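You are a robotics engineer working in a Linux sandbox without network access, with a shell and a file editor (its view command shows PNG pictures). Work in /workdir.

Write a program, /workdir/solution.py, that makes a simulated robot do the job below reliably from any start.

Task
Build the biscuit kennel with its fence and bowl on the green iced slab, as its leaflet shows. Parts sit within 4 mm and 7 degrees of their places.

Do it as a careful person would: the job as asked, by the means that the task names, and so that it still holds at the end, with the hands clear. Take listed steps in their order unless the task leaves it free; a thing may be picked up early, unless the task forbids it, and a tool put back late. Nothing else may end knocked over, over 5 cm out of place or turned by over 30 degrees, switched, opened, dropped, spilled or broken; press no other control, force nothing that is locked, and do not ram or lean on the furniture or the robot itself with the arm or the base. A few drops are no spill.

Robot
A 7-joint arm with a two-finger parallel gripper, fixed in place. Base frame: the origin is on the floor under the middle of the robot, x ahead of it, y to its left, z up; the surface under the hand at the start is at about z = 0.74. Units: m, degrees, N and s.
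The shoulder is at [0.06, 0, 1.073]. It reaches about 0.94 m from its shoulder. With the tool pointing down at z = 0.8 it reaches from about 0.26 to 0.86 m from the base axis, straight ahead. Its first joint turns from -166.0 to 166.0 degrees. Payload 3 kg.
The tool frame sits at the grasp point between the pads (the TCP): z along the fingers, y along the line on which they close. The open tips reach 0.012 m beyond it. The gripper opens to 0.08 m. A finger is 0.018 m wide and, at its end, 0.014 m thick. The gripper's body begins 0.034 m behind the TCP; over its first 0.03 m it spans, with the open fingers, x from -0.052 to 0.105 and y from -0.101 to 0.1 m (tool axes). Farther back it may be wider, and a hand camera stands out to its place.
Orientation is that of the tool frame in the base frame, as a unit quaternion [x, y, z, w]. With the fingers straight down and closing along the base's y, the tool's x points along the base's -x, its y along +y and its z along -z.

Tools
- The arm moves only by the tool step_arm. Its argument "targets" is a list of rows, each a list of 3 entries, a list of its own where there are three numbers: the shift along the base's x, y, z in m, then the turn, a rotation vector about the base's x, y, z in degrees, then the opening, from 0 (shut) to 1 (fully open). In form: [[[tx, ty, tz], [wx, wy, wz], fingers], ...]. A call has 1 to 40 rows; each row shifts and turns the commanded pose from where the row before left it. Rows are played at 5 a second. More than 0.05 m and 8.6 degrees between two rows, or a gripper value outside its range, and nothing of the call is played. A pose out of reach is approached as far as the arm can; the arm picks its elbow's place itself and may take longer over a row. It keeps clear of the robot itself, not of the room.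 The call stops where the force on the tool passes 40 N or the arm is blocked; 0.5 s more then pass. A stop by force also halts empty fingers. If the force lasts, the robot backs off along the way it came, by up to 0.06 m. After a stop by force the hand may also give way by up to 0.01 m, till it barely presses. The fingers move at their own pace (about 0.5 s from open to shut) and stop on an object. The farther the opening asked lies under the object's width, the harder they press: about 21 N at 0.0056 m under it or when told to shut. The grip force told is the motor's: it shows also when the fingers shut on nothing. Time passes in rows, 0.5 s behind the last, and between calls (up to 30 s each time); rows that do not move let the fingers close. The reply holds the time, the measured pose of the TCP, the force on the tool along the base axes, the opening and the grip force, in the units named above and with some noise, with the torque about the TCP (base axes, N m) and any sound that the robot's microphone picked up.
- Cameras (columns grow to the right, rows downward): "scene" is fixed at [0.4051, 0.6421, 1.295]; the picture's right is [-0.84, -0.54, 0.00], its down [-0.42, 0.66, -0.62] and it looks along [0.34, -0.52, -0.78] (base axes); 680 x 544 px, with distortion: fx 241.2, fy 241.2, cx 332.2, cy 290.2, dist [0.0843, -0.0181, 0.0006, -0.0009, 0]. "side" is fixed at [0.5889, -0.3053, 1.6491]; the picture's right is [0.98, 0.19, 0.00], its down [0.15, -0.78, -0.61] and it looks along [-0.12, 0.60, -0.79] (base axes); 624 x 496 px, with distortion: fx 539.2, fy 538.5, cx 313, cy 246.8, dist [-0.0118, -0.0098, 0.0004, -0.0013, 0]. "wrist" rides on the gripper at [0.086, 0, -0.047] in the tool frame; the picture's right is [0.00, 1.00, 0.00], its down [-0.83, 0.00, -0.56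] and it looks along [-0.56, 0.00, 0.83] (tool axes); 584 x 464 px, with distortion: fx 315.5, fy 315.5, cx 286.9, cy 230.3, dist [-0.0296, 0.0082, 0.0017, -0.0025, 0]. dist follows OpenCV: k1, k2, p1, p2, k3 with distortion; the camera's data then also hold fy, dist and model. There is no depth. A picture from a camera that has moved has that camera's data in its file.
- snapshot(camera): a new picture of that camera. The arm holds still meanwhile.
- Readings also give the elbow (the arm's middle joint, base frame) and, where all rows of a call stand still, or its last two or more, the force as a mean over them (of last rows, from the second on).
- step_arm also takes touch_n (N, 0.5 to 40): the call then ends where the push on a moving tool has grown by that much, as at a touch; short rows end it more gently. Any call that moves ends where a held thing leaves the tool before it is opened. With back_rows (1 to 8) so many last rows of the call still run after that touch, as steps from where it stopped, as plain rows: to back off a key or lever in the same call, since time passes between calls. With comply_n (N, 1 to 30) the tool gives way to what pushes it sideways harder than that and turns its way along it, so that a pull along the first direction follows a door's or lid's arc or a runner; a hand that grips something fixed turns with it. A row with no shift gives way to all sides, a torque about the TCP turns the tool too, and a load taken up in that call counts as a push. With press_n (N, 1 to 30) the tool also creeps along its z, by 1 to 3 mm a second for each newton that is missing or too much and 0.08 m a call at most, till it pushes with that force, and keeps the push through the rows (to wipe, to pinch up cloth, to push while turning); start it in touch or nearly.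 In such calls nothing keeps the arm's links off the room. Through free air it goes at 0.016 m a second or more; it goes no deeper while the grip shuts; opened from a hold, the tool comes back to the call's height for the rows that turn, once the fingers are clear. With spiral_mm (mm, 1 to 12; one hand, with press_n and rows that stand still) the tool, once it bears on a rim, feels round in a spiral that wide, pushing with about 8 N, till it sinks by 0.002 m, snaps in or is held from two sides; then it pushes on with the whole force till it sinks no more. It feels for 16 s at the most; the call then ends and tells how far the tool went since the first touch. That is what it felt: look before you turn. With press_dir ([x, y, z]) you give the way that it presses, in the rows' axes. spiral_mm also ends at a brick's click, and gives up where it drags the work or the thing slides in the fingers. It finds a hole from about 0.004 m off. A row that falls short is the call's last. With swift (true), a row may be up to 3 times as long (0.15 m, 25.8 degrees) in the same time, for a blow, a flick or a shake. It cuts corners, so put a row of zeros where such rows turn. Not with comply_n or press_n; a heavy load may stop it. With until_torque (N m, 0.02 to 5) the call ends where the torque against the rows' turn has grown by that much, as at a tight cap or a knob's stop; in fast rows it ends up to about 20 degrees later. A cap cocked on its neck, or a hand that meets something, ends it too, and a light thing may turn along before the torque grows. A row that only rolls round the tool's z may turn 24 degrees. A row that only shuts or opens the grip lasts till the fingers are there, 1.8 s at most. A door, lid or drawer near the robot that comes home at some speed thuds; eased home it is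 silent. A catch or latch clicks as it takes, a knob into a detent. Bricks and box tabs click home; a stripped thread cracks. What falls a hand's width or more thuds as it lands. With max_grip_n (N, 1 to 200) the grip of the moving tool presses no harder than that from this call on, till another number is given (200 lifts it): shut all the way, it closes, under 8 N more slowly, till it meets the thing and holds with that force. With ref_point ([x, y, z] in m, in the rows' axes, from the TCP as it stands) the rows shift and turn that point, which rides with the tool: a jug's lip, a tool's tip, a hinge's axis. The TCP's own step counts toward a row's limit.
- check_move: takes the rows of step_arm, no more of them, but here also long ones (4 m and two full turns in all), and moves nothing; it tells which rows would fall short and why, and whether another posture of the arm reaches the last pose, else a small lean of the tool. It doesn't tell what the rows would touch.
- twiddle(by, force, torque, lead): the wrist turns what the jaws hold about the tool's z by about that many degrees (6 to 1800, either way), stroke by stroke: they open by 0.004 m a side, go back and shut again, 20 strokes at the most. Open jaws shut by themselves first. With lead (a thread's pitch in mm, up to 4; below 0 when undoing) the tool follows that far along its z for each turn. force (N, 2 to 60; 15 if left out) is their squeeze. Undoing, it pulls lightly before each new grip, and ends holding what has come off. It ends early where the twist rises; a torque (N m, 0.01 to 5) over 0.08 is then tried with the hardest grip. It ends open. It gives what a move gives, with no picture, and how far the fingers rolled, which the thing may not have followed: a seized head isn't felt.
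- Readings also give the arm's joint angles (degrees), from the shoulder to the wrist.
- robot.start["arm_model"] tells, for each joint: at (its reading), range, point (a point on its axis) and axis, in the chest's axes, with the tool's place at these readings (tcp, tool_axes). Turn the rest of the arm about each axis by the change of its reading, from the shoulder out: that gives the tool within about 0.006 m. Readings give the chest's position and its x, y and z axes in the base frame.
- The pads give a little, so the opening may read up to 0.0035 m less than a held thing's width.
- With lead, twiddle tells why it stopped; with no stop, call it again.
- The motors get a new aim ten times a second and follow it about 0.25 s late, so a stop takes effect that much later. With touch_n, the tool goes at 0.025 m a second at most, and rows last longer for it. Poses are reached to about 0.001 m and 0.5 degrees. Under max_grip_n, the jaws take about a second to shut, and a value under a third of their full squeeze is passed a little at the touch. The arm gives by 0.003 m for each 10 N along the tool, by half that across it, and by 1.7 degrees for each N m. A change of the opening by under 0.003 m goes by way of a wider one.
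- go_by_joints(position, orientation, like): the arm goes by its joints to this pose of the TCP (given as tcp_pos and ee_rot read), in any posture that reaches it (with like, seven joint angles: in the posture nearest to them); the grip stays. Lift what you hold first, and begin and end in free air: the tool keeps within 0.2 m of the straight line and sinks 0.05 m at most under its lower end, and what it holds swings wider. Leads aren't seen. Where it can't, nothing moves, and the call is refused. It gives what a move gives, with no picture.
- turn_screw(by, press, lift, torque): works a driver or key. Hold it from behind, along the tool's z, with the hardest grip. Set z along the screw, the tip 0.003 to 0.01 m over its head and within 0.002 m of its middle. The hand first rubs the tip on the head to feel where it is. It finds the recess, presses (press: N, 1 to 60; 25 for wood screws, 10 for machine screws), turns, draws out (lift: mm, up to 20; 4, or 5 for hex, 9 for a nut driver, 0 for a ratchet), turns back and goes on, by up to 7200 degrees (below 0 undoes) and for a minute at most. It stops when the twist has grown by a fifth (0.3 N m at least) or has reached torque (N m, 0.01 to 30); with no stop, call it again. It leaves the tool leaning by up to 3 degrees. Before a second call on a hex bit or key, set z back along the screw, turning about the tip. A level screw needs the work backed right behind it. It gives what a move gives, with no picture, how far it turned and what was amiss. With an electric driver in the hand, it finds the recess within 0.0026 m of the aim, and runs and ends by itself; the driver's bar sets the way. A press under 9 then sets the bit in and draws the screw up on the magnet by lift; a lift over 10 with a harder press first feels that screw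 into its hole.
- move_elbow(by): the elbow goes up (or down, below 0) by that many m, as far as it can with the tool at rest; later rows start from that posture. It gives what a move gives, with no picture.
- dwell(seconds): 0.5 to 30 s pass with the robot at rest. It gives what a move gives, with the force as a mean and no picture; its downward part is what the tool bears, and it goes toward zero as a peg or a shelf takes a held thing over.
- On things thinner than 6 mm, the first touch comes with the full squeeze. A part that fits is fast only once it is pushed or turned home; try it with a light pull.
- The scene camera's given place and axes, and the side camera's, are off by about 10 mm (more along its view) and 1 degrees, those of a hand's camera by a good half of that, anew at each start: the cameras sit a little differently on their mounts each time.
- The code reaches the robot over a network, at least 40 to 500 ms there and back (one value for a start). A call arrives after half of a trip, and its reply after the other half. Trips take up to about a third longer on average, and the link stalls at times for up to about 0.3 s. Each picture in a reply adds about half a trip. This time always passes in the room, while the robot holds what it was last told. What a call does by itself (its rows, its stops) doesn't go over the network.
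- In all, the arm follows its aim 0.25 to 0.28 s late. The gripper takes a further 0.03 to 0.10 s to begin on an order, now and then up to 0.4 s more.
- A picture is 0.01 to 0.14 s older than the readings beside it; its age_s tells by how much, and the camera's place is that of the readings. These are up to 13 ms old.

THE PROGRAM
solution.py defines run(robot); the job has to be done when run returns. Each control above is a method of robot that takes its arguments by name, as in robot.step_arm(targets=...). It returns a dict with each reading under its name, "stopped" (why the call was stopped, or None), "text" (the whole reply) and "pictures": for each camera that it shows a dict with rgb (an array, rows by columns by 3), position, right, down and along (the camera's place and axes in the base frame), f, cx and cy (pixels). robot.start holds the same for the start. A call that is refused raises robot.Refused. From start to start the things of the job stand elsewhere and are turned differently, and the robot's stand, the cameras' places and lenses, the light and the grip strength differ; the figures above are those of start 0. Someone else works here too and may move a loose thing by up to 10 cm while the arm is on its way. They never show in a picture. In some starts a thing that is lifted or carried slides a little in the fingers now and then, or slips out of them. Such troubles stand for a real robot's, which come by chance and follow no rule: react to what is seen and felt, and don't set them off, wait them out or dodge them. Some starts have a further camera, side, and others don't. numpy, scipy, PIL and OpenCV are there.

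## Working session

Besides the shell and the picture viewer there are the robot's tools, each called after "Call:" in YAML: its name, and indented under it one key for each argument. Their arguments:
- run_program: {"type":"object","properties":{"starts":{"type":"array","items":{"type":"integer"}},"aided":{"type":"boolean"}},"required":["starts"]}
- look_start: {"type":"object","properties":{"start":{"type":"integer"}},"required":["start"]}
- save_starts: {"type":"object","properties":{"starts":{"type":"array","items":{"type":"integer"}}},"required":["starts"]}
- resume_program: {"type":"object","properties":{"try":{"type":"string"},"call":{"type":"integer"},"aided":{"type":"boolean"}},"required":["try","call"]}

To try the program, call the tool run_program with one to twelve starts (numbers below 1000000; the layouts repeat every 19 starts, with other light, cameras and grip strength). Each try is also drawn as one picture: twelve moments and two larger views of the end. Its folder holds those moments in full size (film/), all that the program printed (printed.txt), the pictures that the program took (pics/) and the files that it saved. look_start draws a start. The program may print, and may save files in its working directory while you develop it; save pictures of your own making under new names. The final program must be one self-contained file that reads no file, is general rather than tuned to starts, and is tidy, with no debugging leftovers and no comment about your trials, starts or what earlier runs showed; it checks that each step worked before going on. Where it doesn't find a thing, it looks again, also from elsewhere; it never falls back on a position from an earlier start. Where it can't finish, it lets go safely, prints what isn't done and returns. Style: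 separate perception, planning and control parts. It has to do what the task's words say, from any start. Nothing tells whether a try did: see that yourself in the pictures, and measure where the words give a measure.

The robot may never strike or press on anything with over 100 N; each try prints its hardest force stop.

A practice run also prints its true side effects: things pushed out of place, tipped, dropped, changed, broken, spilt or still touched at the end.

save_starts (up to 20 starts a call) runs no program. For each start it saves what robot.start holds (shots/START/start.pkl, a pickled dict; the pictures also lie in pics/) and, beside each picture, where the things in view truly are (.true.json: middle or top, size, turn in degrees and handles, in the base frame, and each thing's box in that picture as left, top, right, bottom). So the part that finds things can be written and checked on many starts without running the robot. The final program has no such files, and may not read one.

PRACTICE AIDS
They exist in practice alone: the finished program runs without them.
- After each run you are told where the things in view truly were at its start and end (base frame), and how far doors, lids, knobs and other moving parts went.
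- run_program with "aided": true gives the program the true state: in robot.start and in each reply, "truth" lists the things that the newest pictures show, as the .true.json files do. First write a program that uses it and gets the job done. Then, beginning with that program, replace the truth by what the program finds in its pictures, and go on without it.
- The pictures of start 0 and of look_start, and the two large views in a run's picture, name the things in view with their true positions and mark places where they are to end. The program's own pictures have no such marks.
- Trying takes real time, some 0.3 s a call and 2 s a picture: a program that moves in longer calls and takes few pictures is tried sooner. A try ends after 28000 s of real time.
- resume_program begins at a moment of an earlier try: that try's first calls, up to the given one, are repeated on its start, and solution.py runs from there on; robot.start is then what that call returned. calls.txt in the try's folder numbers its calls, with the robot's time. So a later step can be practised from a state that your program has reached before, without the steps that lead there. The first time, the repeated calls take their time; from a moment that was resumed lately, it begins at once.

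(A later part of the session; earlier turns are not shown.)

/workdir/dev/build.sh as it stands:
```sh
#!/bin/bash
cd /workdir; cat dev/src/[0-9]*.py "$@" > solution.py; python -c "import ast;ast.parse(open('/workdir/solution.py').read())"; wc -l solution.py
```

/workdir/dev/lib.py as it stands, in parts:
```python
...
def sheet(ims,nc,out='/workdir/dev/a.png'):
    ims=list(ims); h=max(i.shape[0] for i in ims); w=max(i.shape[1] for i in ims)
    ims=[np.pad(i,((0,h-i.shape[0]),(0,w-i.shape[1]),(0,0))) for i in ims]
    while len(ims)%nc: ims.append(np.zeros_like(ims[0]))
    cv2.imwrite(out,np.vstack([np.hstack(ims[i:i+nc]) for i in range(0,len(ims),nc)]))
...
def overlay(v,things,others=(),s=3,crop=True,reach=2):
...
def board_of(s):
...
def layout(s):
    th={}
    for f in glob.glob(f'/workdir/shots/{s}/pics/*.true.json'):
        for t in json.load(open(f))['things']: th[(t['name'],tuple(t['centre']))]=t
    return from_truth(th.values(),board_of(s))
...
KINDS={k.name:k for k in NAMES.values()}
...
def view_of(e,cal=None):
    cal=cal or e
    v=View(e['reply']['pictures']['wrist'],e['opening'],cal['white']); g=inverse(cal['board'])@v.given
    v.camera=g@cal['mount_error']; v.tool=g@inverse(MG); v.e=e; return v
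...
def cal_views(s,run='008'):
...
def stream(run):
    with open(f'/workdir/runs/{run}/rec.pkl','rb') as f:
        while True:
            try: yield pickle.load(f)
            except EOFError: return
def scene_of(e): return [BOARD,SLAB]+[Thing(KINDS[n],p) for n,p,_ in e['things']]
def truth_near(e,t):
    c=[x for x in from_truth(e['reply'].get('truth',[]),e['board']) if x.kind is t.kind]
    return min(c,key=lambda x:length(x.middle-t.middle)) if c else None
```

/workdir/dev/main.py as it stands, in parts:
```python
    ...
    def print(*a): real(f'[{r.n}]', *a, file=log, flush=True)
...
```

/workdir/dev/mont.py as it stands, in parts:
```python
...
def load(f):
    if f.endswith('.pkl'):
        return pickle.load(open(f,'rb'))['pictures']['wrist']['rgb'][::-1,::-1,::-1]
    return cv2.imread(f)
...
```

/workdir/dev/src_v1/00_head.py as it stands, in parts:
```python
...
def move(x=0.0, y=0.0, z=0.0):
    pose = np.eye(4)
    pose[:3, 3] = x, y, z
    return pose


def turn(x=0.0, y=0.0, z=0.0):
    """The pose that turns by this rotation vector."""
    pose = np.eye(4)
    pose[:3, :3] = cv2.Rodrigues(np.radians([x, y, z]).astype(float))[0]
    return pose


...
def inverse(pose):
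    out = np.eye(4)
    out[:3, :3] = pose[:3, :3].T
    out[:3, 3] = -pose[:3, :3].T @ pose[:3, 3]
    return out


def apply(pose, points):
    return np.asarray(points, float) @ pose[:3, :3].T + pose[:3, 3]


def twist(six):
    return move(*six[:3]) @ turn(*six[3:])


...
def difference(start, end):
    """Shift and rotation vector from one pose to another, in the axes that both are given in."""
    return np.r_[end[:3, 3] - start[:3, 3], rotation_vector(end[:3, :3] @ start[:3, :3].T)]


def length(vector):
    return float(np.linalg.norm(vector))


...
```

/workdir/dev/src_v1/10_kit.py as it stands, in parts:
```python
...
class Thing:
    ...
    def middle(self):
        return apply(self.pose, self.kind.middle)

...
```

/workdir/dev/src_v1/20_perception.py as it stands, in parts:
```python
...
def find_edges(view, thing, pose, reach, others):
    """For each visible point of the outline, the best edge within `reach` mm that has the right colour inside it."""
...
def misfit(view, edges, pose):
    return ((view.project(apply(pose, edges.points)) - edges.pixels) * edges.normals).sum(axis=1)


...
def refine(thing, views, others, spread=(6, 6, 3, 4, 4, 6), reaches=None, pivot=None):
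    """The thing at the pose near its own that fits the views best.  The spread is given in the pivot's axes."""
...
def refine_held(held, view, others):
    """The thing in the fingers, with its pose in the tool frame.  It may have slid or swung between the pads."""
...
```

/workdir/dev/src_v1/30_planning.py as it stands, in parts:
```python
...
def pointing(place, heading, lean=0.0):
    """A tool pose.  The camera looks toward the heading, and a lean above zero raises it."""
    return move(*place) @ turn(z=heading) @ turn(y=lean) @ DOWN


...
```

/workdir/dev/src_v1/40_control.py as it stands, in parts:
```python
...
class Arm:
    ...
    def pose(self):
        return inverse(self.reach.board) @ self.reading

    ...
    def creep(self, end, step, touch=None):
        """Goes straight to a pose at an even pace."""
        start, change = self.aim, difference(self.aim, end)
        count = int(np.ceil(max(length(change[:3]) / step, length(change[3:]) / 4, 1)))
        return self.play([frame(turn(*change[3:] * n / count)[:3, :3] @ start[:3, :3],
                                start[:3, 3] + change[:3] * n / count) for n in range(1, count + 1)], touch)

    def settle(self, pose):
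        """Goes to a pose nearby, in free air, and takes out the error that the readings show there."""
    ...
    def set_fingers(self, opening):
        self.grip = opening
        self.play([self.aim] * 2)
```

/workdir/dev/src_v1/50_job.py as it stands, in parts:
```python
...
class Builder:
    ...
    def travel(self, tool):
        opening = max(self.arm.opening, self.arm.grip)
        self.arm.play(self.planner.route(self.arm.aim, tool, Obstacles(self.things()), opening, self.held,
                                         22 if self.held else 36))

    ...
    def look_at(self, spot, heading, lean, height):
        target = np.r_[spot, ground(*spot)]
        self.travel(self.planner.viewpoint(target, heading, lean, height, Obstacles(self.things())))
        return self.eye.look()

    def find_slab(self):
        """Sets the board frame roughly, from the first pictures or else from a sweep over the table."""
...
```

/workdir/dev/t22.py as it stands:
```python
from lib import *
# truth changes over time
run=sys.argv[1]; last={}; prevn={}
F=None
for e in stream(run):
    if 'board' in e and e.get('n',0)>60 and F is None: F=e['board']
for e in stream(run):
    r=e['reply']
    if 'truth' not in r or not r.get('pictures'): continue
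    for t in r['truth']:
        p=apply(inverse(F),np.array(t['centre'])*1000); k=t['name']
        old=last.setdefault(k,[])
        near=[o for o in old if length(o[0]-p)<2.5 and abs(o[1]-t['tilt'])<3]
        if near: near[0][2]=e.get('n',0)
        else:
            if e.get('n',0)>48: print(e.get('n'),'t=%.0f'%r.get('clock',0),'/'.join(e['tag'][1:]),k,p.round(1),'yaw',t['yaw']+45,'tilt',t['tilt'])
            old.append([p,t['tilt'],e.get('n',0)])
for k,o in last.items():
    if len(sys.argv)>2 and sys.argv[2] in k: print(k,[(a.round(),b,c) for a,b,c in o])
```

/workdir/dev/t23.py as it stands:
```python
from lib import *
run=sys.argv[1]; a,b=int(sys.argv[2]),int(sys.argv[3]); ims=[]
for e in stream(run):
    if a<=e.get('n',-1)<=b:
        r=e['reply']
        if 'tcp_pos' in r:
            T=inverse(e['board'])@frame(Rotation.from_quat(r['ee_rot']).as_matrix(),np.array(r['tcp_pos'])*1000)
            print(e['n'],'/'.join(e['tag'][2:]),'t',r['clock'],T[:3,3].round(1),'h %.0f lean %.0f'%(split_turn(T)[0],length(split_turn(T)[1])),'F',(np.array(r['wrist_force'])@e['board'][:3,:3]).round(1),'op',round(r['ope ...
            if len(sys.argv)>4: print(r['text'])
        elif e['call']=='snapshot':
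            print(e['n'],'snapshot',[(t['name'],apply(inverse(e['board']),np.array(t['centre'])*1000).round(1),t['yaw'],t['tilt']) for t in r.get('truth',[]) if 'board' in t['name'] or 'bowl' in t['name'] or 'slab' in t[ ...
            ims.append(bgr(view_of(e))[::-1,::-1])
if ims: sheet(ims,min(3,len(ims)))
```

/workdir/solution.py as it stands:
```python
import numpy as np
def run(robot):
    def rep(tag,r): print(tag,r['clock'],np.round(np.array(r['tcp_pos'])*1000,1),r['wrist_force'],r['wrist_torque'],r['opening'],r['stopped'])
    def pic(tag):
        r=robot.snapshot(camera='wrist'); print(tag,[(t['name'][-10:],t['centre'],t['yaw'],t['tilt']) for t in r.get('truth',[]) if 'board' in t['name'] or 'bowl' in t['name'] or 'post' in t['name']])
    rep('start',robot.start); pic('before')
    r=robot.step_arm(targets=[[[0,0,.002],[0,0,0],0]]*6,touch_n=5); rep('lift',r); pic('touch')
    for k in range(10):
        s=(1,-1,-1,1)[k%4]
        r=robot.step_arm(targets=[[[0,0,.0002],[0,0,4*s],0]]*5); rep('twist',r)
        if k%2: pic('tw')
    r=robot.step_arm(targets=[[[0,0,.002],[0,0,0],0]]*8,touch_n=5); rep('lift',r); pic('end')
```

Call:
resume_program:
  try: "010_start46"
  call: 212
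  aided: true

```text
start 46: the program ran to its end; ended at 493 s after 20 calls; force stops 0; side effects: none; picture: runs/011_start46/film.png
truly, at the start (base frame, m): closed biscuit gable middle [0.384, 0.627, 0.799], turned -45.0 degrees; biscuit doorway gable middle [0.331, 0.574, 0.799], turned -45.0 degrees; biscuit side wall middle [0.278, 0.521, 0.78], turned -45.0 degrees; biscuit side wall middle [0.225, 0.468, 0.78], turned -45.0 degrees; dark biscuit roof middle [0.706, 0.263, 0.761], turned -45.0 degrees; dark biscuit roof middle [0.78, 0.189, 0.761], turned -45.0 degrees; red striped ridge stick middle [0.666, 0.146, 0.763], turned 45.0 degrees; green striped fence post middle [0.323, 0.441, 0.774], turned -153.0 degrees; green striped fence post middle [0.189, 0.443, 0.774], turned -102.0 degrees; green striped fence post middle [0.322, 0.299, 0.774], turned 24.0 degrees; green striped fence post middle [0.287, 0.403, 0.774], turned -43.0 degrees; pink wafer rail middle [0.628, 0.108, 0.76], turned -45.0 degrees; pink wafer rail middle [0.589, 0.069, 0.76], turned -45.0 degrees; little carob bowl middle [0.424, 0.268, 0.759], turned -5.0 degrees; white baking board middle [0.493, 0.355, 0.751], turned -45.0 degrees; iced lawn slab middle [0.532, 0.394, 0.763], turned -45.0 degrees
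truly, at the end (base frame, m): closed biscuit gable middle [0.526, 0.46, 0.817], turned -44.0 degrees; biscuit doorway gable middle [0.471, 0.405, 0.817], turned -45.0 degrees; biscuit side wall middle [0.528, 0.404, 0.798], turned -135.0 degrees; biscuit side wall middle [0.468, 0.458, 0.834], turned -134.0 degrees; dark biscuit roof middle [0.706, 0.263, 0.761], turned -45.0 degrees; dark biscuit roof middle [0.78, 0.189, 0.761], turned -45.0 degrees; red striped ridge stick middle [0.666, 0.146, 0.763], turned 45.0 degrees; green striped fence post middle [0.323, 0.441, 0.774], turned -153.0 degrees; green striped fence post middle [0.189, 0.443, 0.774], turned -102.0 degrees; green striped fence post middle [0.322, 0.299, 0.774], turned 24.0 degrees; green striped fence post middle [0.287, 0.403, 0.774], turned -43.0 degrees; pink wafer rail middle [0.628, 0.108, 0.76], turned -45.0 degrees; pink wafer rail middle [0.589, 0.069, 0.76], turned -45.0 degrees; little carob bowl middle [0.424, 0.268, 0.759], turned -6.0 degrees; white baking board middle [0.493, 0.355, 0.751], turned -45.0 degrees; iced lawn slab middle [0.532, 0.394, 0.763], turned -45.0 degrees
0.0] 0.0 None
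tw [('fence post', [0.323, 0.441, 0.774], -153.0, 0), ('fence post', [0.189, 0.443, 0.774], -102.0, 0), ('fence post', [0.322, 0.299, 0.774], 24.0, 0), ('fence post', [0.287, 0.403, 0.774], -43.0, 0), ('carob bowl', [0.424, 0.268, 0.759], -6.0, 3), ('king board', [0.493, 0.355, 0.751], -45.0, 0)]
twist 474.3 [424.2 268.2 821.3] [1.1, 1.0, -1.1] [0.01, -0.01, 0.03] 0.0 None
twist 476.1 [424.2 268.5 821.8] [0.3, 0.0, 0.4] [-0.06, 0.01, 0.0] 0.0 None
tw [('fence post', [0.323, 0.441, 0.774], -153.0, 0), ('fence post', [0.189, 0.443, 0.774], -102.0, 0), ('fence post', [0.322, 0.299, 0.774], 24.0, 0), ('fence post', [0.287, 0.403, 0.774], -43.0, 0), ('carob bowl', [0.424, 0.268, 0.759], -6.0, 3), ('king board', [0.493, 0.355, 0.751], -45.0, 0)]
twist 478.5 [424.7 269.1 823.2] [-0.3, -0.1, -0.5] [0.01, -0.02, 0.01] 0.0 None
twist 480.4 [423.7 268.2 824.5] [0.3, 0.1, 0.8] [0.02, -0.01, 0.02] 0.0 None
tw [('fence post', [0.323, 0.441, 0.774], -153.0, 0), ('fence post', [0.189, 0.443, 0.774], -102.0, 0), ('fence post', [0.322, 0.299, 0.774], 24.0, 0), ('fence post', [0.287, 0.403, 0.774], -43.0, 0), ('carob bowl', [0.424, 0.268, 0.759], -6.0, 3), ('king board', [0.493, 0.355, 0.751], -45.0, 0)]
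twist 482.8 [423.6 267.5 825.4] [0.1, -0.8, 1.0] [-0.01, 0.0, 0.04] 0.0 None
twist 484.7 [424.1 268.4 826.8] [0.2, -0.4, -0.5] [0.01, 0.02, -0.02] 0.0 None
tw [('fence post', [0.323, 0.441, 0.774], -153.0, 0), ('fence post', [0.189, 0.443, 0.774], -102.0, 0), ('fence post', [0.322, 0.299, 0.774], 24.0, 0), ('fence post', [0.287, 0.403, 0.774], -43.0, 0), ('carob bowl', [0.424, 0.268, 0.759], -6.0, 3), ('king board', [0.493, 0.355, 0.751], -45.0, 0)]
twist 487.2 [423.8 268.7 826.9] [-0.7, 0.3, 0.3] [0.01, 0.0, -0.01] 0.0 None
twist 489.0 [424.2 269.1 828.2] [-0.3, -0.5, 0.1] [0.0, 0.01, 0.0] 0.0 None
tw [('fence post', [0.323, 0.441, 0.774], -153.0, 0), ('fence post', [0.189, 0.443, 0.774], -102.0, 0), ('fence post', [0.322, 0.299, 0.774], 24.0, 0), ('fence post', [0.287, 0.403, 0.774], -43.0, 0), ('carob bowl', [0.424, 0.268, 0.759], -6.0, 3), ('king board', [0.493, 0.355, 0.751], -45.0, 0)]
lift 492.0 [423.8 268.  844.8] [-0.1, -0.1, 0.1] [0.03, 0.03, 0.01] 0.0 None
end [('fence post', [0.323, 0.441, 0.774], -153.0, 0), ('fence post', [0.189, 0.443, 0.774], -102.0, 0), ('fence post', [0.322, 0.299, 0.774], 24.0, 0), ('fence post', [0.287, 0.403, 0.774], -43.0, 0), ('carob bowl', [0.424, 0.268, 0.759], -6.0, 3), ('king board', [0.493, 0.355, 0.751], -45.0, 0)]
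```

```bash
cd /workdir; cat > dev/e6.py <<'E'

np.set_printoptions(suppress=True, precision=1, linewidth=200)
def run(robot):
    b=Builder(robot); arm=b.arm; b.find_slab(); 
    def tr(name,r): return [t for t in r['truth'] if name in t['name']]
    r=robot.start
    v=b.look_at((0,-100),90,0,200); r=robot.snapshot(camera='wrist')
    B=tr('board',r)[0]; b.reach.board=move(B['centre'][0]*1000,B['centre'][1]*1000,749.1)@turn(z=B['yaw'])
    def pic(tag):
        r=robot.snapshot(camera='wrist'); print(tag,[(t['name'][-5:],apply(inverse(b.reach.board),np.array(t['centre'])*1000),t['yaw'],t['tilt']) for t in r.get('truth',[]) if 'board' in t['name'] or 'bowl' in t['name']]); return r
    p=apply(inverse(b.reach.board),np.array(tr('bowl',pic('a'))[0]['centre'])*1000)
    mode=round(robot.start['pictures']['wrist']['f']*10)%2
    tool=pointing(p+(0,0,12),180,8); arm.grip=46; b.travel(move(z=60)@tool); arm.settle(move(z=25)@tool); print(arm.creep(tool,3,4)); arm.set_fingers(0); print(arm.opening); pic('grip')
    def rep(tag): print(tag,arm.pose[:3,3]-tool[:3,3],arm.force,round(arm.opening,1))
    rep(arm.creep(move(z=15)@arm.aim,2,touch=5)); pic('touch')
    for k in range(12):
        s=(1,-1,-1,1)[k%4]; a=arm.aim
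        arm.creep(move(*a[:3,3])@move(z=1)@turn(z=20*s)@move(*-a[:3,3])@a,1); rep('twist')
        if k%4==3: pic('tw')
    rep(arm.creep(move(z=15)@arm.aim,2,touch=5)); pic('end')
E
dev/build.sh dev/e6.py
```

```text
1390 solution.py
```

Call:
run_program:
  starts: [27]
  aided: true

```text
start 27: the program ran to its end; ended at 51 s after 28 calls; force stops 0; side effects: kennel bowl is still touched; picture: runs/012_start27/film.png
truly, at the start (base frame, m): closed biscuit gable middle [0.384, 0.627, 0.799], turned -45.0 degrees; biscuit doorway gable middle [0.331, 0.574, 0.799], turned -45.0 degrees; biscuit side wall middle [0.278, 0.521, 0.78], turned -45.0 degrees; biscuit side wall middle [0.225, 0.468, 0.78], turned -45.0 degrees; dark biscuit roof middle [0.706, 0.263, 0.761], turned -45.0 degrees; dark biscuit roof middle [0.78, 0.189, 0.761], turned -45.0 degrees; red striped ridge stick middle [0.666, 0.146, 0.763], turned 45.0 degrees; green striped fence post middle [0.323, 0.441, 0.774], turned -153.0 degrees; green striped fence post middle [0.189, 0.443, 0.774], turned -102.0 degrees; green striped fence post middle [0.322, 0.299, 0.774], turned 24.0 degrees; green striped fence post middle [0.287, 0.403, 0.774], turned -43.0 degrees; pink wafer rail middle [0.628, 0.108, 0.76], turned -45.0 degrees; pink wafer rail middle [0.589, 0.069, 0.76], turned -45.0 degrees; little carob bowl middle [0.424, 0.268, 0.759], turned -5.0 degrees
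truly, at the end (base frame, m): closed biscuit gable middle [0.384, 0.628, 0.799], turned -45.0 degrees; biscuit doorway gable middle [0.331, 0.574, 0.799], turned -45.0 degrees; biscuit side wall middle [0.278, 0.521, 0.78], turned -45.0 degrees; biscuit side wall middle [0.225, 0.468, 0.78], turned -45.0 degrees; dark biscuit roof middle [0.706, 0.264, 0.761], turned -45.0 degrees; dark biscuit roof middle [0.78, 0.189, 0.761], turned -45.0 degrees; red striped ridge stick middle [0.667, 0.147, 0.763], turned -135.0 degrees; green striped fence post middle [0.323, 0.441, 0.774], turned -153.0 degrees; green striped fence post middle [0.189, 0.443, 0.774], turned -102.0 degrees; green striped fence post middle [0.322, 0.299, 0.774], turned 24.0 degrees; green striped fence post middle [0.287, 0.403, 0.774], turned -43.0 degrees; pink wafer rail middle [0.628, 0.108, 0.76], turned -45.0 degrees; pink wafer rail middle [0.589, 0.069, 0.76], turned -45.0 degrees; little carob bowl middle [0.424, 0.269, 0.786], turned -11.0 degrees; white baking board middle [0.494, 0.355, 0.751], turned -45.0 degrees; iced lawn slab middle [0.532, 0.394, 0.763], turned -45.0 degrees
a [(' bowl', array([  12.7, -110.3,    9.9]), -5.0, 0), ('board', array([0. , 0. , 1.9]), -45.0, 0)]
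False
29.9
grip [(' bowl', array([  12.7, -110.3,    9.9]), -6.0, 1), ('board', array([0.7, 0.7, 1.9]), -45.0, 0)]
True [-0.3  0.1 -0.7] [-0.6  0.3  0.1] 29.9
touch [(' bowl', array([  12.7, -110.3,    9.9]), -6.0, 1), ('board', array([0.7, 0.7, 1.9]), -45.0, 0)]
twist [ 0.6 -1.3 -0.4] [ 0.1 -5.1  1.2] 30.3
twist [ 0.8 -2.3  0.5] [ 0.6 -5.9  0.3] 29.9
twist [ 0.9 -1.9  1.3] [ 2.1 -4.7 -2.1] 29.9
twist [ 0.8 -2.3  2. ] [-0.8 -5.8 -0.7] 29.9
tw [(' bowl', array([  12.7, -113.1,   12.9]), -11.0, 1), ('board', array([0.7, 0.7, 1.9]), -45.0, 0)]
twist [ 0.7 -1.4  3. ] [ 2.9 -4.2 -0.4] 29.9
twist [ 0.9 -2.3  4.5] [ 1.7 -4.9 -1.1] 29.9
twist [0.4 1.  6.3] [ 0.8 -0.  -0.1] 29.9
twist [0.6 0.1 6.5] [ 0.1  0.2 -0.2] 29.9
tw [(' bowl', array([  12.7, -110.3,   16.9]), -11.0, 1), ('board', array([0.7, 0.7, 1.9]), -45.0, 0)]
twist [0.1 0.1 7.9] [ 0.9 -0.9 -0.7] 29.9
twist [ 0.6 -0.3  9. ] [-0.2  0.5 -0.4] 29.9
twist [ 0.5 -0.2 10.1] [ 0.1 -0.5 -0.6] 29.9
twist [ 0.4 -0.4 10.6] [-0.2 -0.1 -0.7] 29.9
tw [(' bowl', array([  12. , -111. ,   21.9]), -11.0, 1), ('board', array([0.7, 0.7, 1.9]), -45.0, 0)]
False [-0.1  0.1 25.9] [-0.6  0.4  0.2] 29.9
end [(' bowl', array([  12. , -109.6,   36.9]), -11.0, 1), ('board', array([0.7, 0.7, 1.9]), -45.0, 0)]
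```

```bash
cd /workdir/dev; cp /tmp/solution_v1.py ../solution.py; python t22.py 010_start49 | grep -i roof | cut -c1-150; python t23.py 010_start49 138 148 | cut -c1-130; for s in 39 40 43 45 46 48 49; do grep -h "cost\|held \[" ../runs/010_start$s/log.txt | awk '/cost/{n=$2" "$3} /held/{printf "%s%s:%s ", $1, substr(n,1,9), $NF}'; echo; done
```

```text
143 t=0 fill/pick/examine/look dark biscuit roof [225.9  56.5  12. ] yaw -1.0 tilt 0
176 t=0 fill/regard_held/look dark biscuit roof [-84.5  61.5 130. ] yaw 0.0 tilt 35
184 t=0 fill/examine/look dark biscuit roof [-85.2  60.8 108. ] yaw 0.0 tilt 35
200 t=0 fill/regard_held/look dark biscuit roof [-16.6  60.1 128. ] yaw 0.0 tilt 35
208 t=0 fill/examine/look dark biscuit roof [-13.1  60.8 108. ] yaw 0.0 tilt 35
138 snapshot [('little carob bowl', array([-188.5, -175.4,    6. ]), -13.0, 24), ('iced lawn slab', array([-0.4, 55.1, 14. ]), -45
139 pick/travel/play t 271.9 [229.6  34.2 121. ] h 180 lean 8 F [-0.6  0.1 -0. ] op 32.1 0.0 21 None
140 pick/examine/play t 272.6 [229.6  34.3 121.2] h 180 lean 8 F [ 0.6 -0.4  0. ] op 32.1 0.1 1 None
141 snapshot [('little carob bowl', array([-188.5, -175.4,    6. ]), -13.0, 24), ('iced lawn slab', array([-0.4, 55.1, 14. ]), -45
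142 pick/examine/play t 274.9 [221.   84.8  65.6] h 180 lean 8 F [-0.5  0.8  0.2] op 32.1 0.1 7 None
143 snapshot [('little carob bowl', array([-188.5, -175.4,    6. ]), -13.0, 24), ('iced lawn slab', array([-0.4, 55.1, 14. ]), -45
144 pick/settle/creep/play t 276.9 [219.4  84.5  50.6] h 180 lean 8 F [-0.2 -0.8  0.4] op 32.1 0.0 5 None
145 pick/settle/creep/play t 277.7 [219.5  84.4  50.7] h 180 lean 8 F [ 0.1  0.2 -0.3] op 32.1 0.0 1 None
146 pick/settle/creep/play t 278.5 [220.   84.4  52. ] h 180 lean 8 F [ 0.1  0.2 -0.3] op 32.1 0.1 1 None
147 pick/settle/creep/play t 279.2 [219.3  85.8  51.7] h 180 lean 8 F [ 0.3  0.4 -0. ] op 32.1 0.1 1 None
148 pick/creep/play t 281.4 [217.7  85.9  37.2] h 180 lean 8 F [ 0.4 -0.1  0.3] op 32.1 0.1 11 stopped in row 8: the force on the 
[94]back gabl:0.93 [116]front gab:0.99 [136]right wal:1.04 [158]left wall:1.08 [180]left roof:0.59 [200]right roo:0.82 [219]ridge sti:1.41 [239]bowl: cos:0.32 [261]post 1::0.79 [283]post 2::0.72 [306]post 3::0.87 [331]post 4::1.18 [352]side rail:0.79 [372]front rai:0.78 
[59]back gabl:1.04 [80]front gab:1.09 [101]right wal:1.0 [121]left wall:1.03 [144]left roof:0.6 [166]right roo:0.97 [190]ridge sti:1.47 [209]bowl: cos:0.78 [233]post 1::0.63 [254]post 2::0.57 [278]post 3::0.86 [282]post 3::0.69 [304]post 4::0.91 [326]side rail:0.78 [350]front rai:1.1 
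[60]back gabl:0.9 [79]front gab:1.12 [103]right wal:1.08 [129]left wall:1.17 [152]left roof:0.56 [174]right roo:0.52 [197]ridge sti:1.51 [217]bowl: cos:0.3 [238]post 1::1.01 [259]post 2::0.78 [303]post 3::0.94 [326]post 4::0.95 [348]side rail:0.5 
[59]back gabl:1.1 [80]front gab:1.12 [102]right wal:1.09 [126]left wall:1.09 [150]left roof:0.82 [172]right roo:0.46 [194]ridge sti:1.46 [238]bowl: cos:0.54 [263]post 1::0.94 [287]post 2::1.09 [313]post 3::1.19 [337]post 4::1.05 [360]side rail:0.75 [381]front rai:0.57 
[59]back gabl:0.91 [83]front gab:1.08 [103]right wal:1.08 [127]left wall:1.12 [148]left roof:0.58 [171]right roo:0.78 [193]ridge sti:1.19 [215]bowl: cos:0.91 [237]post 1::0.87 [268]post 2::1.37 [294]post 3::0.59 
[62]back gabl:0.98 [83]front gab:0.93 [105]right wal:0.66 [127]left wall:1.18 [147]left roof:0.57 [169]right roo:0.63 [193]ridge sti:1.6 [212]bowl: cos:0.21 [233]post 1::0.75 [256]post 2::0.7 [283]post 3::1.04 [308]post 4::1.06 [330]side rail:0.73 [334]side rail:0.73 [362]front rai:1.17 
[59]back gabl:1.03 [81]front gab:1.1 [104]right wal:0.93 [127]left wall:0.97 [176]left roof:0.4 [200]right roo:0.84 [224]ridge sti:1.35 
```

```bash
cd /workdir/dev; cat > t25.py <<'E'
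from lib import *
want={39:[180,239,352],43:[152,174,217,348],45:[172,238],48:[212],49:[176],40:[254]}; ims=[]; keep=[]
for s in (39,40,43,45,46,48,49):
    for e in stream(f'010_start{s}'):
        if e['call']=='snapshot' and 'regard_held' in e['tag']:
            keep.append((s,e))
            if e['n'] in want.get(s,[]):
                v=view_of(e); held=Thing(KINDS[e['held'][0]],e['held'][1]); oth=scene_of(e)
                seen=refine_held(held,v,oth); t=Thing(held.kind,v.tool@seen.pose)
                im=overlay(v,[t],oth,s=2,crop=False)[:620,184:984].copy(); cv2.putText(im,f'{s} {e["n"]} {seen.quality:.2f}',(10,30),0,1,(255,255,255),2); ims.append(cv2.resize(im,None,fx=.7,fy=.7,interpolation=cv2.INTER_AREA))
pickle.dump(keep,open('held10.pkl','wb'))
sheet(ims,3)
E
python t25.py
```

```text
(no output)
```

View /workdir/dev/a.png

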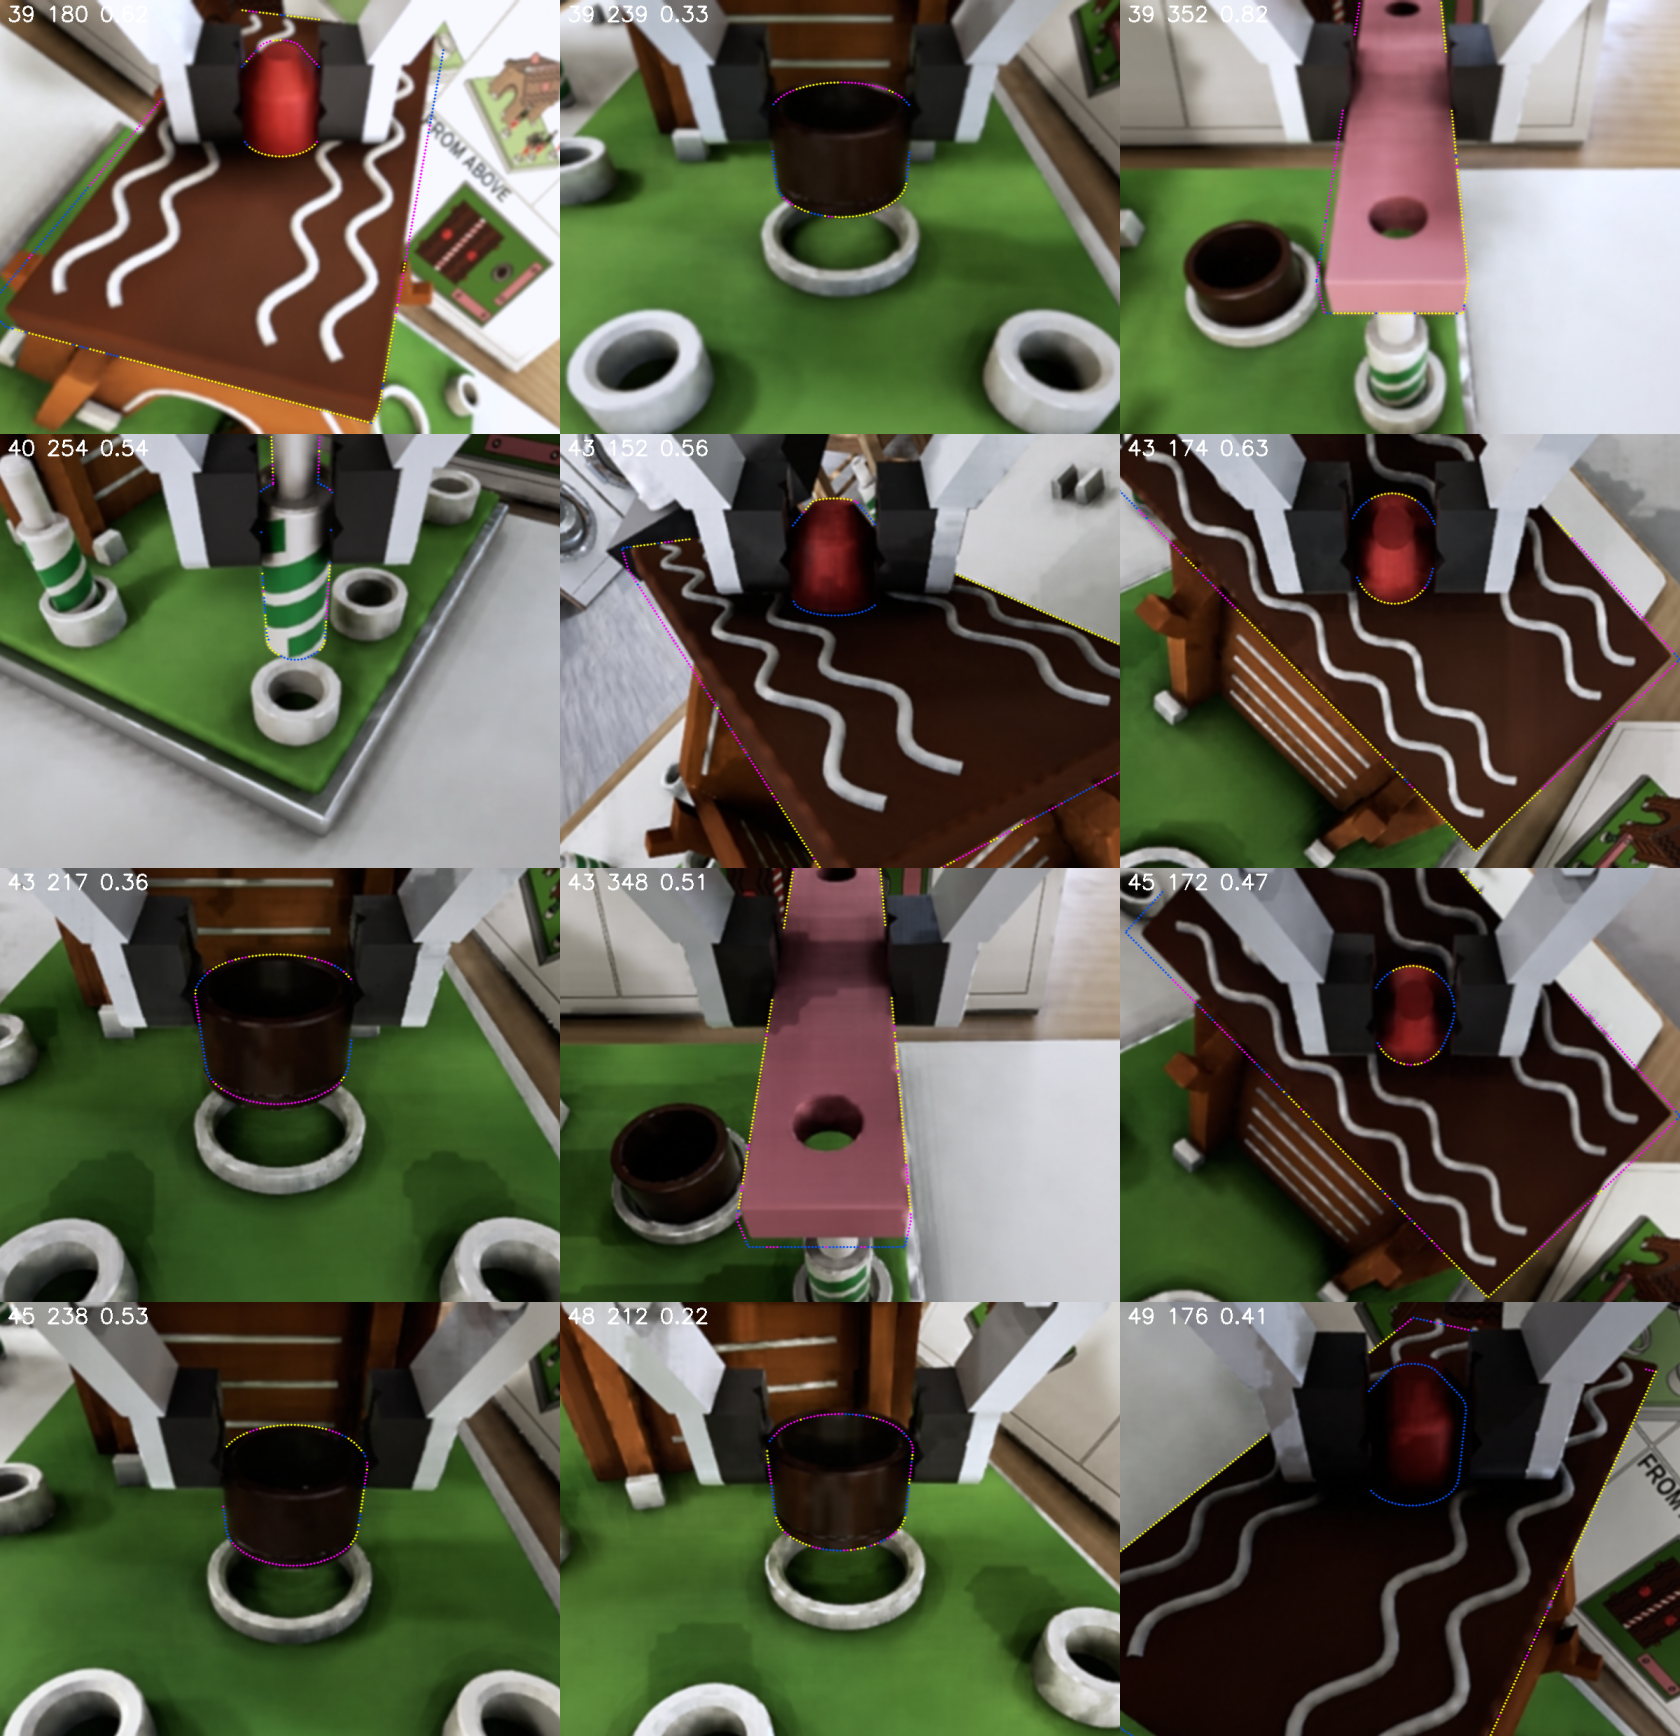

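```bash
cd /workdir/dev; cat > t26.py <<'E'
from lib import *
from collections import defaultdict
R=defaultdict(list)
def grow(v,t,oth):
    # fit 2-D shift + uniform outward growth (mm) in one view, separately for across (u) and along (v) picture axes
    pose=inverse(v.camera)@t.pose; e=find_edges(v,t,pose,2.0,oth); m=misfit(v,e,pose); z=apply(pose,e.points)[:,2]; m=m*z/v.lens[0,0]
    cols=np.array([s.colour for s in t.kind.solids]); 
    A=np.c_[e.normals,e.normals**2]; w=e.weights.copy(); x=np.zeros(4)
    for _ in range(8):
        ww=w/(1+((m-A@x)/.5)**2)**2; x=np.linalg.solve((A.T*ww)@A+np.eye(4)*.3,(A.T*ww)@m)
    return x[2],x[3],z.mean()
for s in (39,40,43,45,46,48,49):
    k=0
    for e in stream(f'010_start{s}'):
        if e['call']!='snapshot' or e['n']<49: continue
        if 'regard_held' in e['tag']:
            v=view_of(e); held=Thing(KINDS[e['held'][0]],e['held'][1]); oth=scene_of(e)
            t=Thing(held.kind,v.tool@held.pose); R[held.kind.name,'held'].append(grow(v,t,oth)); R['start',s].append(R[held.kind.name,'held'][-1])
        elif 'examine' in e['tag'] and 'pick' in e['tag']:
            v=view_of(e); oth=scene_of(e); t=min(oth[2:],key=lambda t:length(t.middle-apply(v.tool,(0,0,70)))); 
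            g=grow(v,t,[o for o in oth if o is not t]); R[t.kind.name,'near' if v.tool[2,3]-t.middle[2]<95 else 'far'].append(g)
for k in sorted(R,key=str): print(k,len(R[k]),np.median(R[k],0),np.std(R[k],0))
E
python t26.py
```

```text
('bowl', 'far') 8 [ -0.02  -0.52 182.02] [0.1  0.38 5.34]
('bowl', 'held') 6 [-0.05 -0.29 95.88] [0.12 0.6  5.76]
('bowl', 'near') 7 [ -0.06  -0.58 135.72] [0.13 0.38 5.2 ]
('closed gable', 'held') 7 [ 0.02 -0.21 71.2 ] [0.04 0.13 8.33]
('closed gable', 'near') 7 [ -0.1   -0.18 111.3 ] [ 0.05  0.14 15.21]
('doorway gable', 'far') 14 [ -0.02  -0.02 183.8 ] [ 0.09  0.11 10.41]
('doorway gable', 'held') 7 [ 0.04 -0.02 69.49] [0.03 0.11 7.95]
('doorway gable', 'near') 7 [ -0.15  -0.24 112.  ] [0.04 0.1  7.79]
('post', 'far') 42 [ -0.12  -0.04 182.11] [ 0.19  0.33 25.25]
('post', 'held') 24 [-0.14 -0.41 92.81] [0.08 0.2  4.72]
('post', 'near') 25 [ -0.12  -0.14 133.15] [ 0.17  0.21 11.45]
('rail', 'far') 10 [ -0.06   0.03 172.43] [0.02 0.09 5.88]
('rail', 'held') 10 [ 0.43 -0.07 79.89] [0.16 0.45 9.33]
('rail', 'near') 10 [ -0.11   0.04 120.93] [0.05 0.1  6.07]
('ridge stick', 'far') 7 [ -0.15  -0.05 167.58] [0.02 0.24 6.91]
('ridge stick', 'held') 7 [-0.13 -0.01 72.  ] [0.1  0.32 9.82]
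('ridge stick', 'near') 7 [ -0.08   0.12 121.61] [0.05 0.2  7.03]
('roof', 'far') 13 [ -0.05  -0.02 170.15] [0.08 0.16 8.83]
('roof', 'held') 14 [ 1.22 -0.01 75.65] [ 0.58  0.22 15.22]
('roof', 'near') 18 [ -0.03  -0.1  125.84] [ 0.08  0.12 21.  ]
('side wall', 'far') 9 [ -0.04   0.04 174.73] [0.08 0.12 6.49]
('side wall', 'held') 14 [ 0.06 -0.21 59.69] [0.04 0.18 8.83]
('side wall', 'near') 14 [ -0.14  -0.15 106.28] [0.03 0.15 7.71]
('start', 39) 14 [ 0.05 -0.11 82.14] [ 0.4   0.22 12.15]
('start', 40) 15 [ 0.02 -0.26 64.69] [ 0.45  0.2  15.19]
('start', 43) 13 [-0.02 -0.04 73.59] [ 0.46  0.27 13.36]
('start', 45) 14 [ 0.06 -0.27 83.81] [ 0.51  0.2  11.55]
('start', 46) 11 [-0.01 -0.23 74.59] [ 0.43  0.48 12.48]
('start', 48) 15 [ 0.   -0.3  84.55] [ 0.42  0.38 11.82]
('start', 49) 7 [ 0.06  0.03 55.51] [0.55 0.22 9.11]
```

```bash
cd /workdir/dev; cat > t27.py <<'E'
from lib import *
from collections import defaultdict
R=defaultdict(list)
for s,e in pickle.load(open('held10.pkl','rb')):
    v=view_of(e); held=Thing(KINDS[e['held'][0]],e['held'][1]); oth=scene_of(e); t=Thing(held.kind,v.tool@held.pose)
    tr=truth_near(e,t); d=v.tool[:3,:3].T@(tr.middle-t.middle)
    free=refine(t,[v],oth,(3,3,3,2,2,2),(3,2,2,1.5,1),v.tool); f=v.tool[:3,:3].T@(free.middle-t.middle)
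    R[held.kind.name].append(np.r_[d,f,free.quality]); R[s].append(np.r_[d,f,free.quality])
    if held.kind is RAIL and e['n']>345: print(s,'mount',difference(np.eye(4),e['mount_error']),e['reply']['pictures']['wrist']['f'],e['board'][2,3])
for k in sorted(R,key=str): print(k,len(R[k]),np.median(R[k],0),np.std(R[k],0))
E
python t27.py
```

```text
39 mount [-1.22 -8.31 -3.28 -0.24  0.02  0.02] 315.5 749.1771005018314
39 mount [-1.22 -8.31 -3.28 -0.24  0.02  0.02] 315.5 749.1771005018314
40 mount [ 1.93 -3.52 10.44  0.38  0.36  0.85] 315.5 749.0605266375385
43 mount [-2.51 -0.45  5.92  0.33  0.14  0.14] 315.5 748.9787557489783
45 mount [ 2.27  3.84 -0.28  0.33 -0.38 -0.21] 315.5 749.5814361056891
45 mount [ 2.27  3.84 -0.28  0.33 -0.38 -0.21] 315.5 749.5814361056891
48 mount [-1.7  -0.22 -2.66 -0.6   0.38  0.1 ] 315.5 749.1850605507689
39 14 [ 0.22  0.47 -0.26 -0.09  0.    0.35  1.01] [0.78 0.62 0.44 1.17 0.5  1.05 0.27]
40 15 [ 0.13 -0.08  0.08  0.16  0.09  0.4   0.87] [0.54 0.39 0.56 0.67 0.4  0.79 0.22]
43 13 [ 0.03 -0.05  0.16  0.3   0.13  0.17  1.08] [0.61 0.74 0.47 1.33 0.54 1.07 0.26]
45 14 [ 0.29 -0.07  0.77  0.22  0.08  0.2   0.98] [0.5  0.6  0.48 1.25 0.61 0.95 0.23]
46 11 [ 0.42 -0.13  0.44  0.43  0.21  0.12  1.04] [0.82 0.44 0.88 0.77 0.49 0.92 0.23]
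48 15 [ 0.56 -0.06  0.27  0.57  0.28 -0.32  1.07] [1.1  0.46 0.83 0.85 0.83 1.04 0.25]
49 7 [-0.02 -0.25 -0.02 -0.27 -0.09  0.85  1.03] [0.42 0.59 0.55 0.33 0.52 0.77 0.22]
bowl 6 [-0.13  0.37  0.93  0.54  0.45 -0.91  0.63] [0.65 0.55 1.45 1.14 0.37 1.64 0.23]
closed gable 7 [ 0.21  0.29 -0.55  0.16  0.12  0.16  1.03] [0.8  0.38 0.43 0.63 0.31 0.44 0.04]
doorway gable 7 [0.03 0.2  0.31 0.01 0.11 0.36 1.07] [0.46 0.44 0.28 0.33 0.48 0.54 0.02]
post 24 [ 0.18 -0.07  0.23  1.27  0.05 -0.52  0.9 ] [0.53 0.48 0.47 0.53 0.43 0.46 0.22]
rail 10 [-0.31  0.06  0.19 -1.04  0.22  1.31  1.1 ] [1.35 0.68 0.92 1.17 0.65 0.78 0.07]
ridge stick 7 [ 0.16 -0.21  0.02  0.32  0.13 -0.98  1.43] [1.13 0.46 0.58 0.71 0.29 0.58 0.3 ]
roof 14 [ 0.01  0.    0.42 -0.54 -0.1   0.95  0.8 ] [0.61 0.64 0.5  0.63 0.95 0.71 0.11]
side wall 14 [ 0.46 -0.18 -0.03 -0.11 -0.04  0.58  1.06] [0.36 0.58 0.52 0.4  0.51 0.36 0.14]
```

```bash
cd /workdir/dev; cat > t28.py <<'E'
from lib import *
from scipy.optimize import least_squares
for s in (39,40,43,45,48):
    vs,tr=cal_views(s,'010')
    E=[(v,find_edges(v,SLAB,inverse(v.camera),1.5,tr)) for v in vs]; E=[(v,e) for v,e in E if len(e.weights)>50]
    def res(x,free):
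        out=[]
        for v,e in E:
            P=apply(inverse(v.camera@twist(x[6:12]))@twist(x[:6]),e.points); u=P[:,:2]/P[:,2:]; r2=(u**2).sum(1,keepdims=True)
            u=u*(1+free[0]*x[12]/100+free[1]*x[13]/100*r2)
            out.append((((u*np.diag(v.lens)[:2]+v.lens[:2,2]+free[2]*x[14:16]-e.pixels)*e.normals).sum(1)+x[16])*np.sqrt(e.weights))
        return np.r_[np.concatenate(out),x[3:5]*100,x*.01]
    for free in ((0,0,0),(1,0,0),(1,1,0),(1,1,1)):
        r=least_squares(res,np.zeros(17),args=(free,),loss='cauchy',f_scale=.5); print(s,free,round(r.cost),r.x[[0,1,2,5]],r.x[6:12],r.x[12:])
E
python t28.py
```

```text
39 (0, 0, 0) 817 [-0.   -0.01  0.23 -0.03] [ 0.05 -0.02 -0.05 -0.01 -0.01  0.02] [ 0.    0.    0.    0.   -0.04]
39 (1, 0, 0) 815 [-0.01 -0.01  0.23 -0.02] [ 0.04 -0.09 -0.35 -0.04 -0.01  0.02] [ 0.15 -0.    0.    0.   -0.04]
39 (1, 1, 0) 812 [-0.01  0.    0.23 -0.02] [ 0.05 -0.12 -0.27 -0.04 -0.01  0.01] [ 0.2  -0.2   0.    0.   -0.05]
39 (1, 1, 1) 805 [ 0.01  0.    0.39 -0.03] [ 0.   -0.19  0.45  0.16 -0.03  0.02] [-0.17 -0.16 -0.17 -1.38 -0.05]
40 (0, 0, 0) 810 [ 0.03  0.02  0.22 -0.02] [-0.12 -0.    0.07 -0.01  0.03  0.01] [ 0.    0.    0.    0.   -0.16]
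40 (1, 0, 0) 809 [ 0.03  0.03  0.22 -0.02] [-0.11 -0.04 -0.07 -0.02  0.03  0.01] [ 0.08  0.    0.    0.   -0.17]
40 (1, 1, 0) 807 [ 0.02  0.03  0.21 -0.02] [-0.11 -0.05  0.   -0.02  0.03  0.01] [ 0.11 -0.15  0.    0.   -0.17]
40 (1, 1, 1) 799 [ 0.03  0.04  0.33 -0.04] [-0.25 -0.11  0.45  0.13 -0.03  0.03] [-0.12 -0.17 -0.57 -1.05 -0.17]
43 (0, 0, 0) 806 [-0.05 -0.01  0.05 -0.01] [-0.03 -0.08  0.08 -0.01  0.01 -0.01] [-0.    0.    0.    0.   -0.18]
43 (1, 0, 0) 800 [-0.05 -0.01  0.05 -0.01] [-0.03 -0.22 -0.46 -0.05  0.01 -0.01] [ 0.27 -0.    0.    0.   -0.19]
43 (1, 1, 0) 798 [-0.05 -0.    0.05 -0.01] [-0.03 -0.22 -0.41 -0.05  0.01 -0.01] [ 0.3  -0.14  0.    0.   -0.19]
43 (1, 1, 1) 792 [-0.04 -0.    0.14 -0.01] [ 0.04 -0.3   0.17  0.1   0.04 -0.01] [ 0.03 -0.11  0.28 -1.08 -0.19]
45 (0, 0, 0) 813 [-0.03  0.01 -0.02 -0.  ] [-0.13 -0.13  0.15 -0.02  0.03  0.01] [ 0.    0.    0.    0.   -0.12]
45 (1, 0, 0) 812 [-0.04  0.01 -0.01 -0.  ] [-0.13 -0.18 -0.13 -0.04  0.03  0.01] [ 0.13  0.    0.    0.   -0.12]
45 (1, 1, 0) 811 [-0.04  0.01 -0.03 -0.  ] [-0.13 -0.19 -0.05 -0.04  0.03  0.01] [ 0.15 -0.1   0.    0.   -0.12]
45 (1, 1, 1) 807 [-0.03  0.01  0.04 -0.  ] [-0.18 -0.28  0.33  0.08  0.01  0.01] [-0.02 -0.1  -0.2  -0.85 -0.12]
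48 (0, 0, 0) 772 [-0.04  0.   -0.11 -0.03] [-0.1   0.09  0.16  0.03  0.02  0.03] [-0.    0.    0.    0.   -0.18]
48 (1, 0, 0) 772 [-0.04  0.   -0.11 -0.03] [-0.1   0.08  0.14  0.03  0.02  0.03] [ 0.01  0.    0.    0.   -0.18]
48 (1, 1, 0) 765 [-0.05  0.02 -0.12 -0.03] [-0.11  0.1   0.38  0.03  0.03  0.03] [ 0.02 -0.27  0.    0.   -0.18]
48 (1, 1, 1) 763 [-0.03  0.02 -0.05 -0.03] [-0.16  0.05  0.63  0.11  0.01  0.03] [-0.1  -0.25 -0.18 -0.59 -0.18]
```

```bash
cd /workdir/dev; cat > t29.py <<'E'
from lib import *
for s in range(19):
    L=layout(s); o=board_of(s)[:2,3]
    print(s,o.round(),' '.join(f"{t.kind.name[0]}({t.middle[0]:.0f},{t.middle[1]:.0f},{t.middle[2]:.0f}{'' if t.tilt<2 else ' t%d'%t.tilt})" for t in sorted(L,key=lambda t:t.kind.name) if t.kind in (POST,BOWL) or t.kind is ROOF and abs(t.middle[0]-215)>2),len(L))
E
python t29.py
```

```text
0 [529. 320.] b(-62,-159,9) p(-16,-189,16) p(-120,-175,16) p(104,-137,25) p(52,-177,16) r(334,103,12) 14
1 [565. 284.] b(-40,-184,1) p(165,-139,25) p(-203,-6,25) p(85,-189,16) p(-83,-76,25) r(320,85,12) 14
2 [565. 426.] b(69,-156,9) p(-15,-175,16) p(-364,-181,16) p(183,-72,25) p(-244,-137,25) r(361,70,12) 14
3 [565. 284.] b(148,-136,9) p(-173,92,25) p(3,-180,16) p(41,-190,16) p(-163,-159,25) r(330,61,12) 14
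4 [635. 355.] b(166,-124,9) p(75,-150,25) p(80,-82,25) p(-275,88,25) p(158,63,25) r(319,85,12) 14
5 [635. 355.] b(-81,-154,9) p(-188,-147,25) p(117,-90,25) p(-58,-77,25) p(190,-152,25) r(319,85,12) 14
6 [458. 390.] b(386,-94,9) p(-29,-140,25) p(-100,-153,25) p(144,-132,25) p(100,-88,25) r(385,9,12) 14
7 [635. 284.] b(-47,-176,6 t24) p(-151,-159,25) p(-341,-75,25) p(-170,-116,25) p(-249,-143,25) r(390,49,12) 14
8 [494. 355.] b(12,-111,10) p(-182,-60,25) p(-278,-153,25) p(-82,-161,25) p(-180,-112,25) r(320,85,12) 14
9 [600. 249.] b(380,-39,9) p(3,-105,25) p(-254,-163,25) p(-197,-65,25) p(86,-103,25) r(334,62,12) 14
10 [600. 461.] b(96,-161,9) p(-295,-175,16) p(-87,-189,16) p(-28,-149,25) p(156,-125,25) r(358,40,12) 14
11 [494. 426.] b(-189,-176,6 t24) p(-81,-155,25) p(-284,-143,25) p(-219,67,25) p(156,75,25) r(320,85,12) 14
12 [600. 390.] b(135,-162,9) p(27,-84,25) p(-249,-62,25) p(305,-192,16) p(36,-173,16) r(336,70,12) 14
13 [565. 426.] b(155,-140,9) p(-193,68,25) p(-220,10,25) p(-161,-7,25) p(52,-188,16) r(352,79,12) 14
14 [529. 390.] b(159,-70,9) p(-281,-0,25) p(-131,-131,25) p(-210,-138,25) p(96,-70,25) r(384,50,12) 14
15 [494. 355.] b(171,-96,9) p(-262,-175,16) p(209,-189,16) p(16,-78,25) p(-307,-76,25) r(394,33,12) 14
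16 [565. 426.] b(159,-149,9) p(-76,-58,25) p(-177,12,25) p(-294,-76,25) p(170,-52,25) r(320,85,12) 14
17 [635. 426.] b(-58,-154,9) p(-172,76,25) p(-315,-70,25) p(-277,73,25) p(350,-64,25) r(335,59,12) 14
18 [600. 320.] b(25,-181,1) p(-361,50,25) p(-189,-15,25) p(-306,-186,16) p(-209,69,25) r(320,84,12) 14
```

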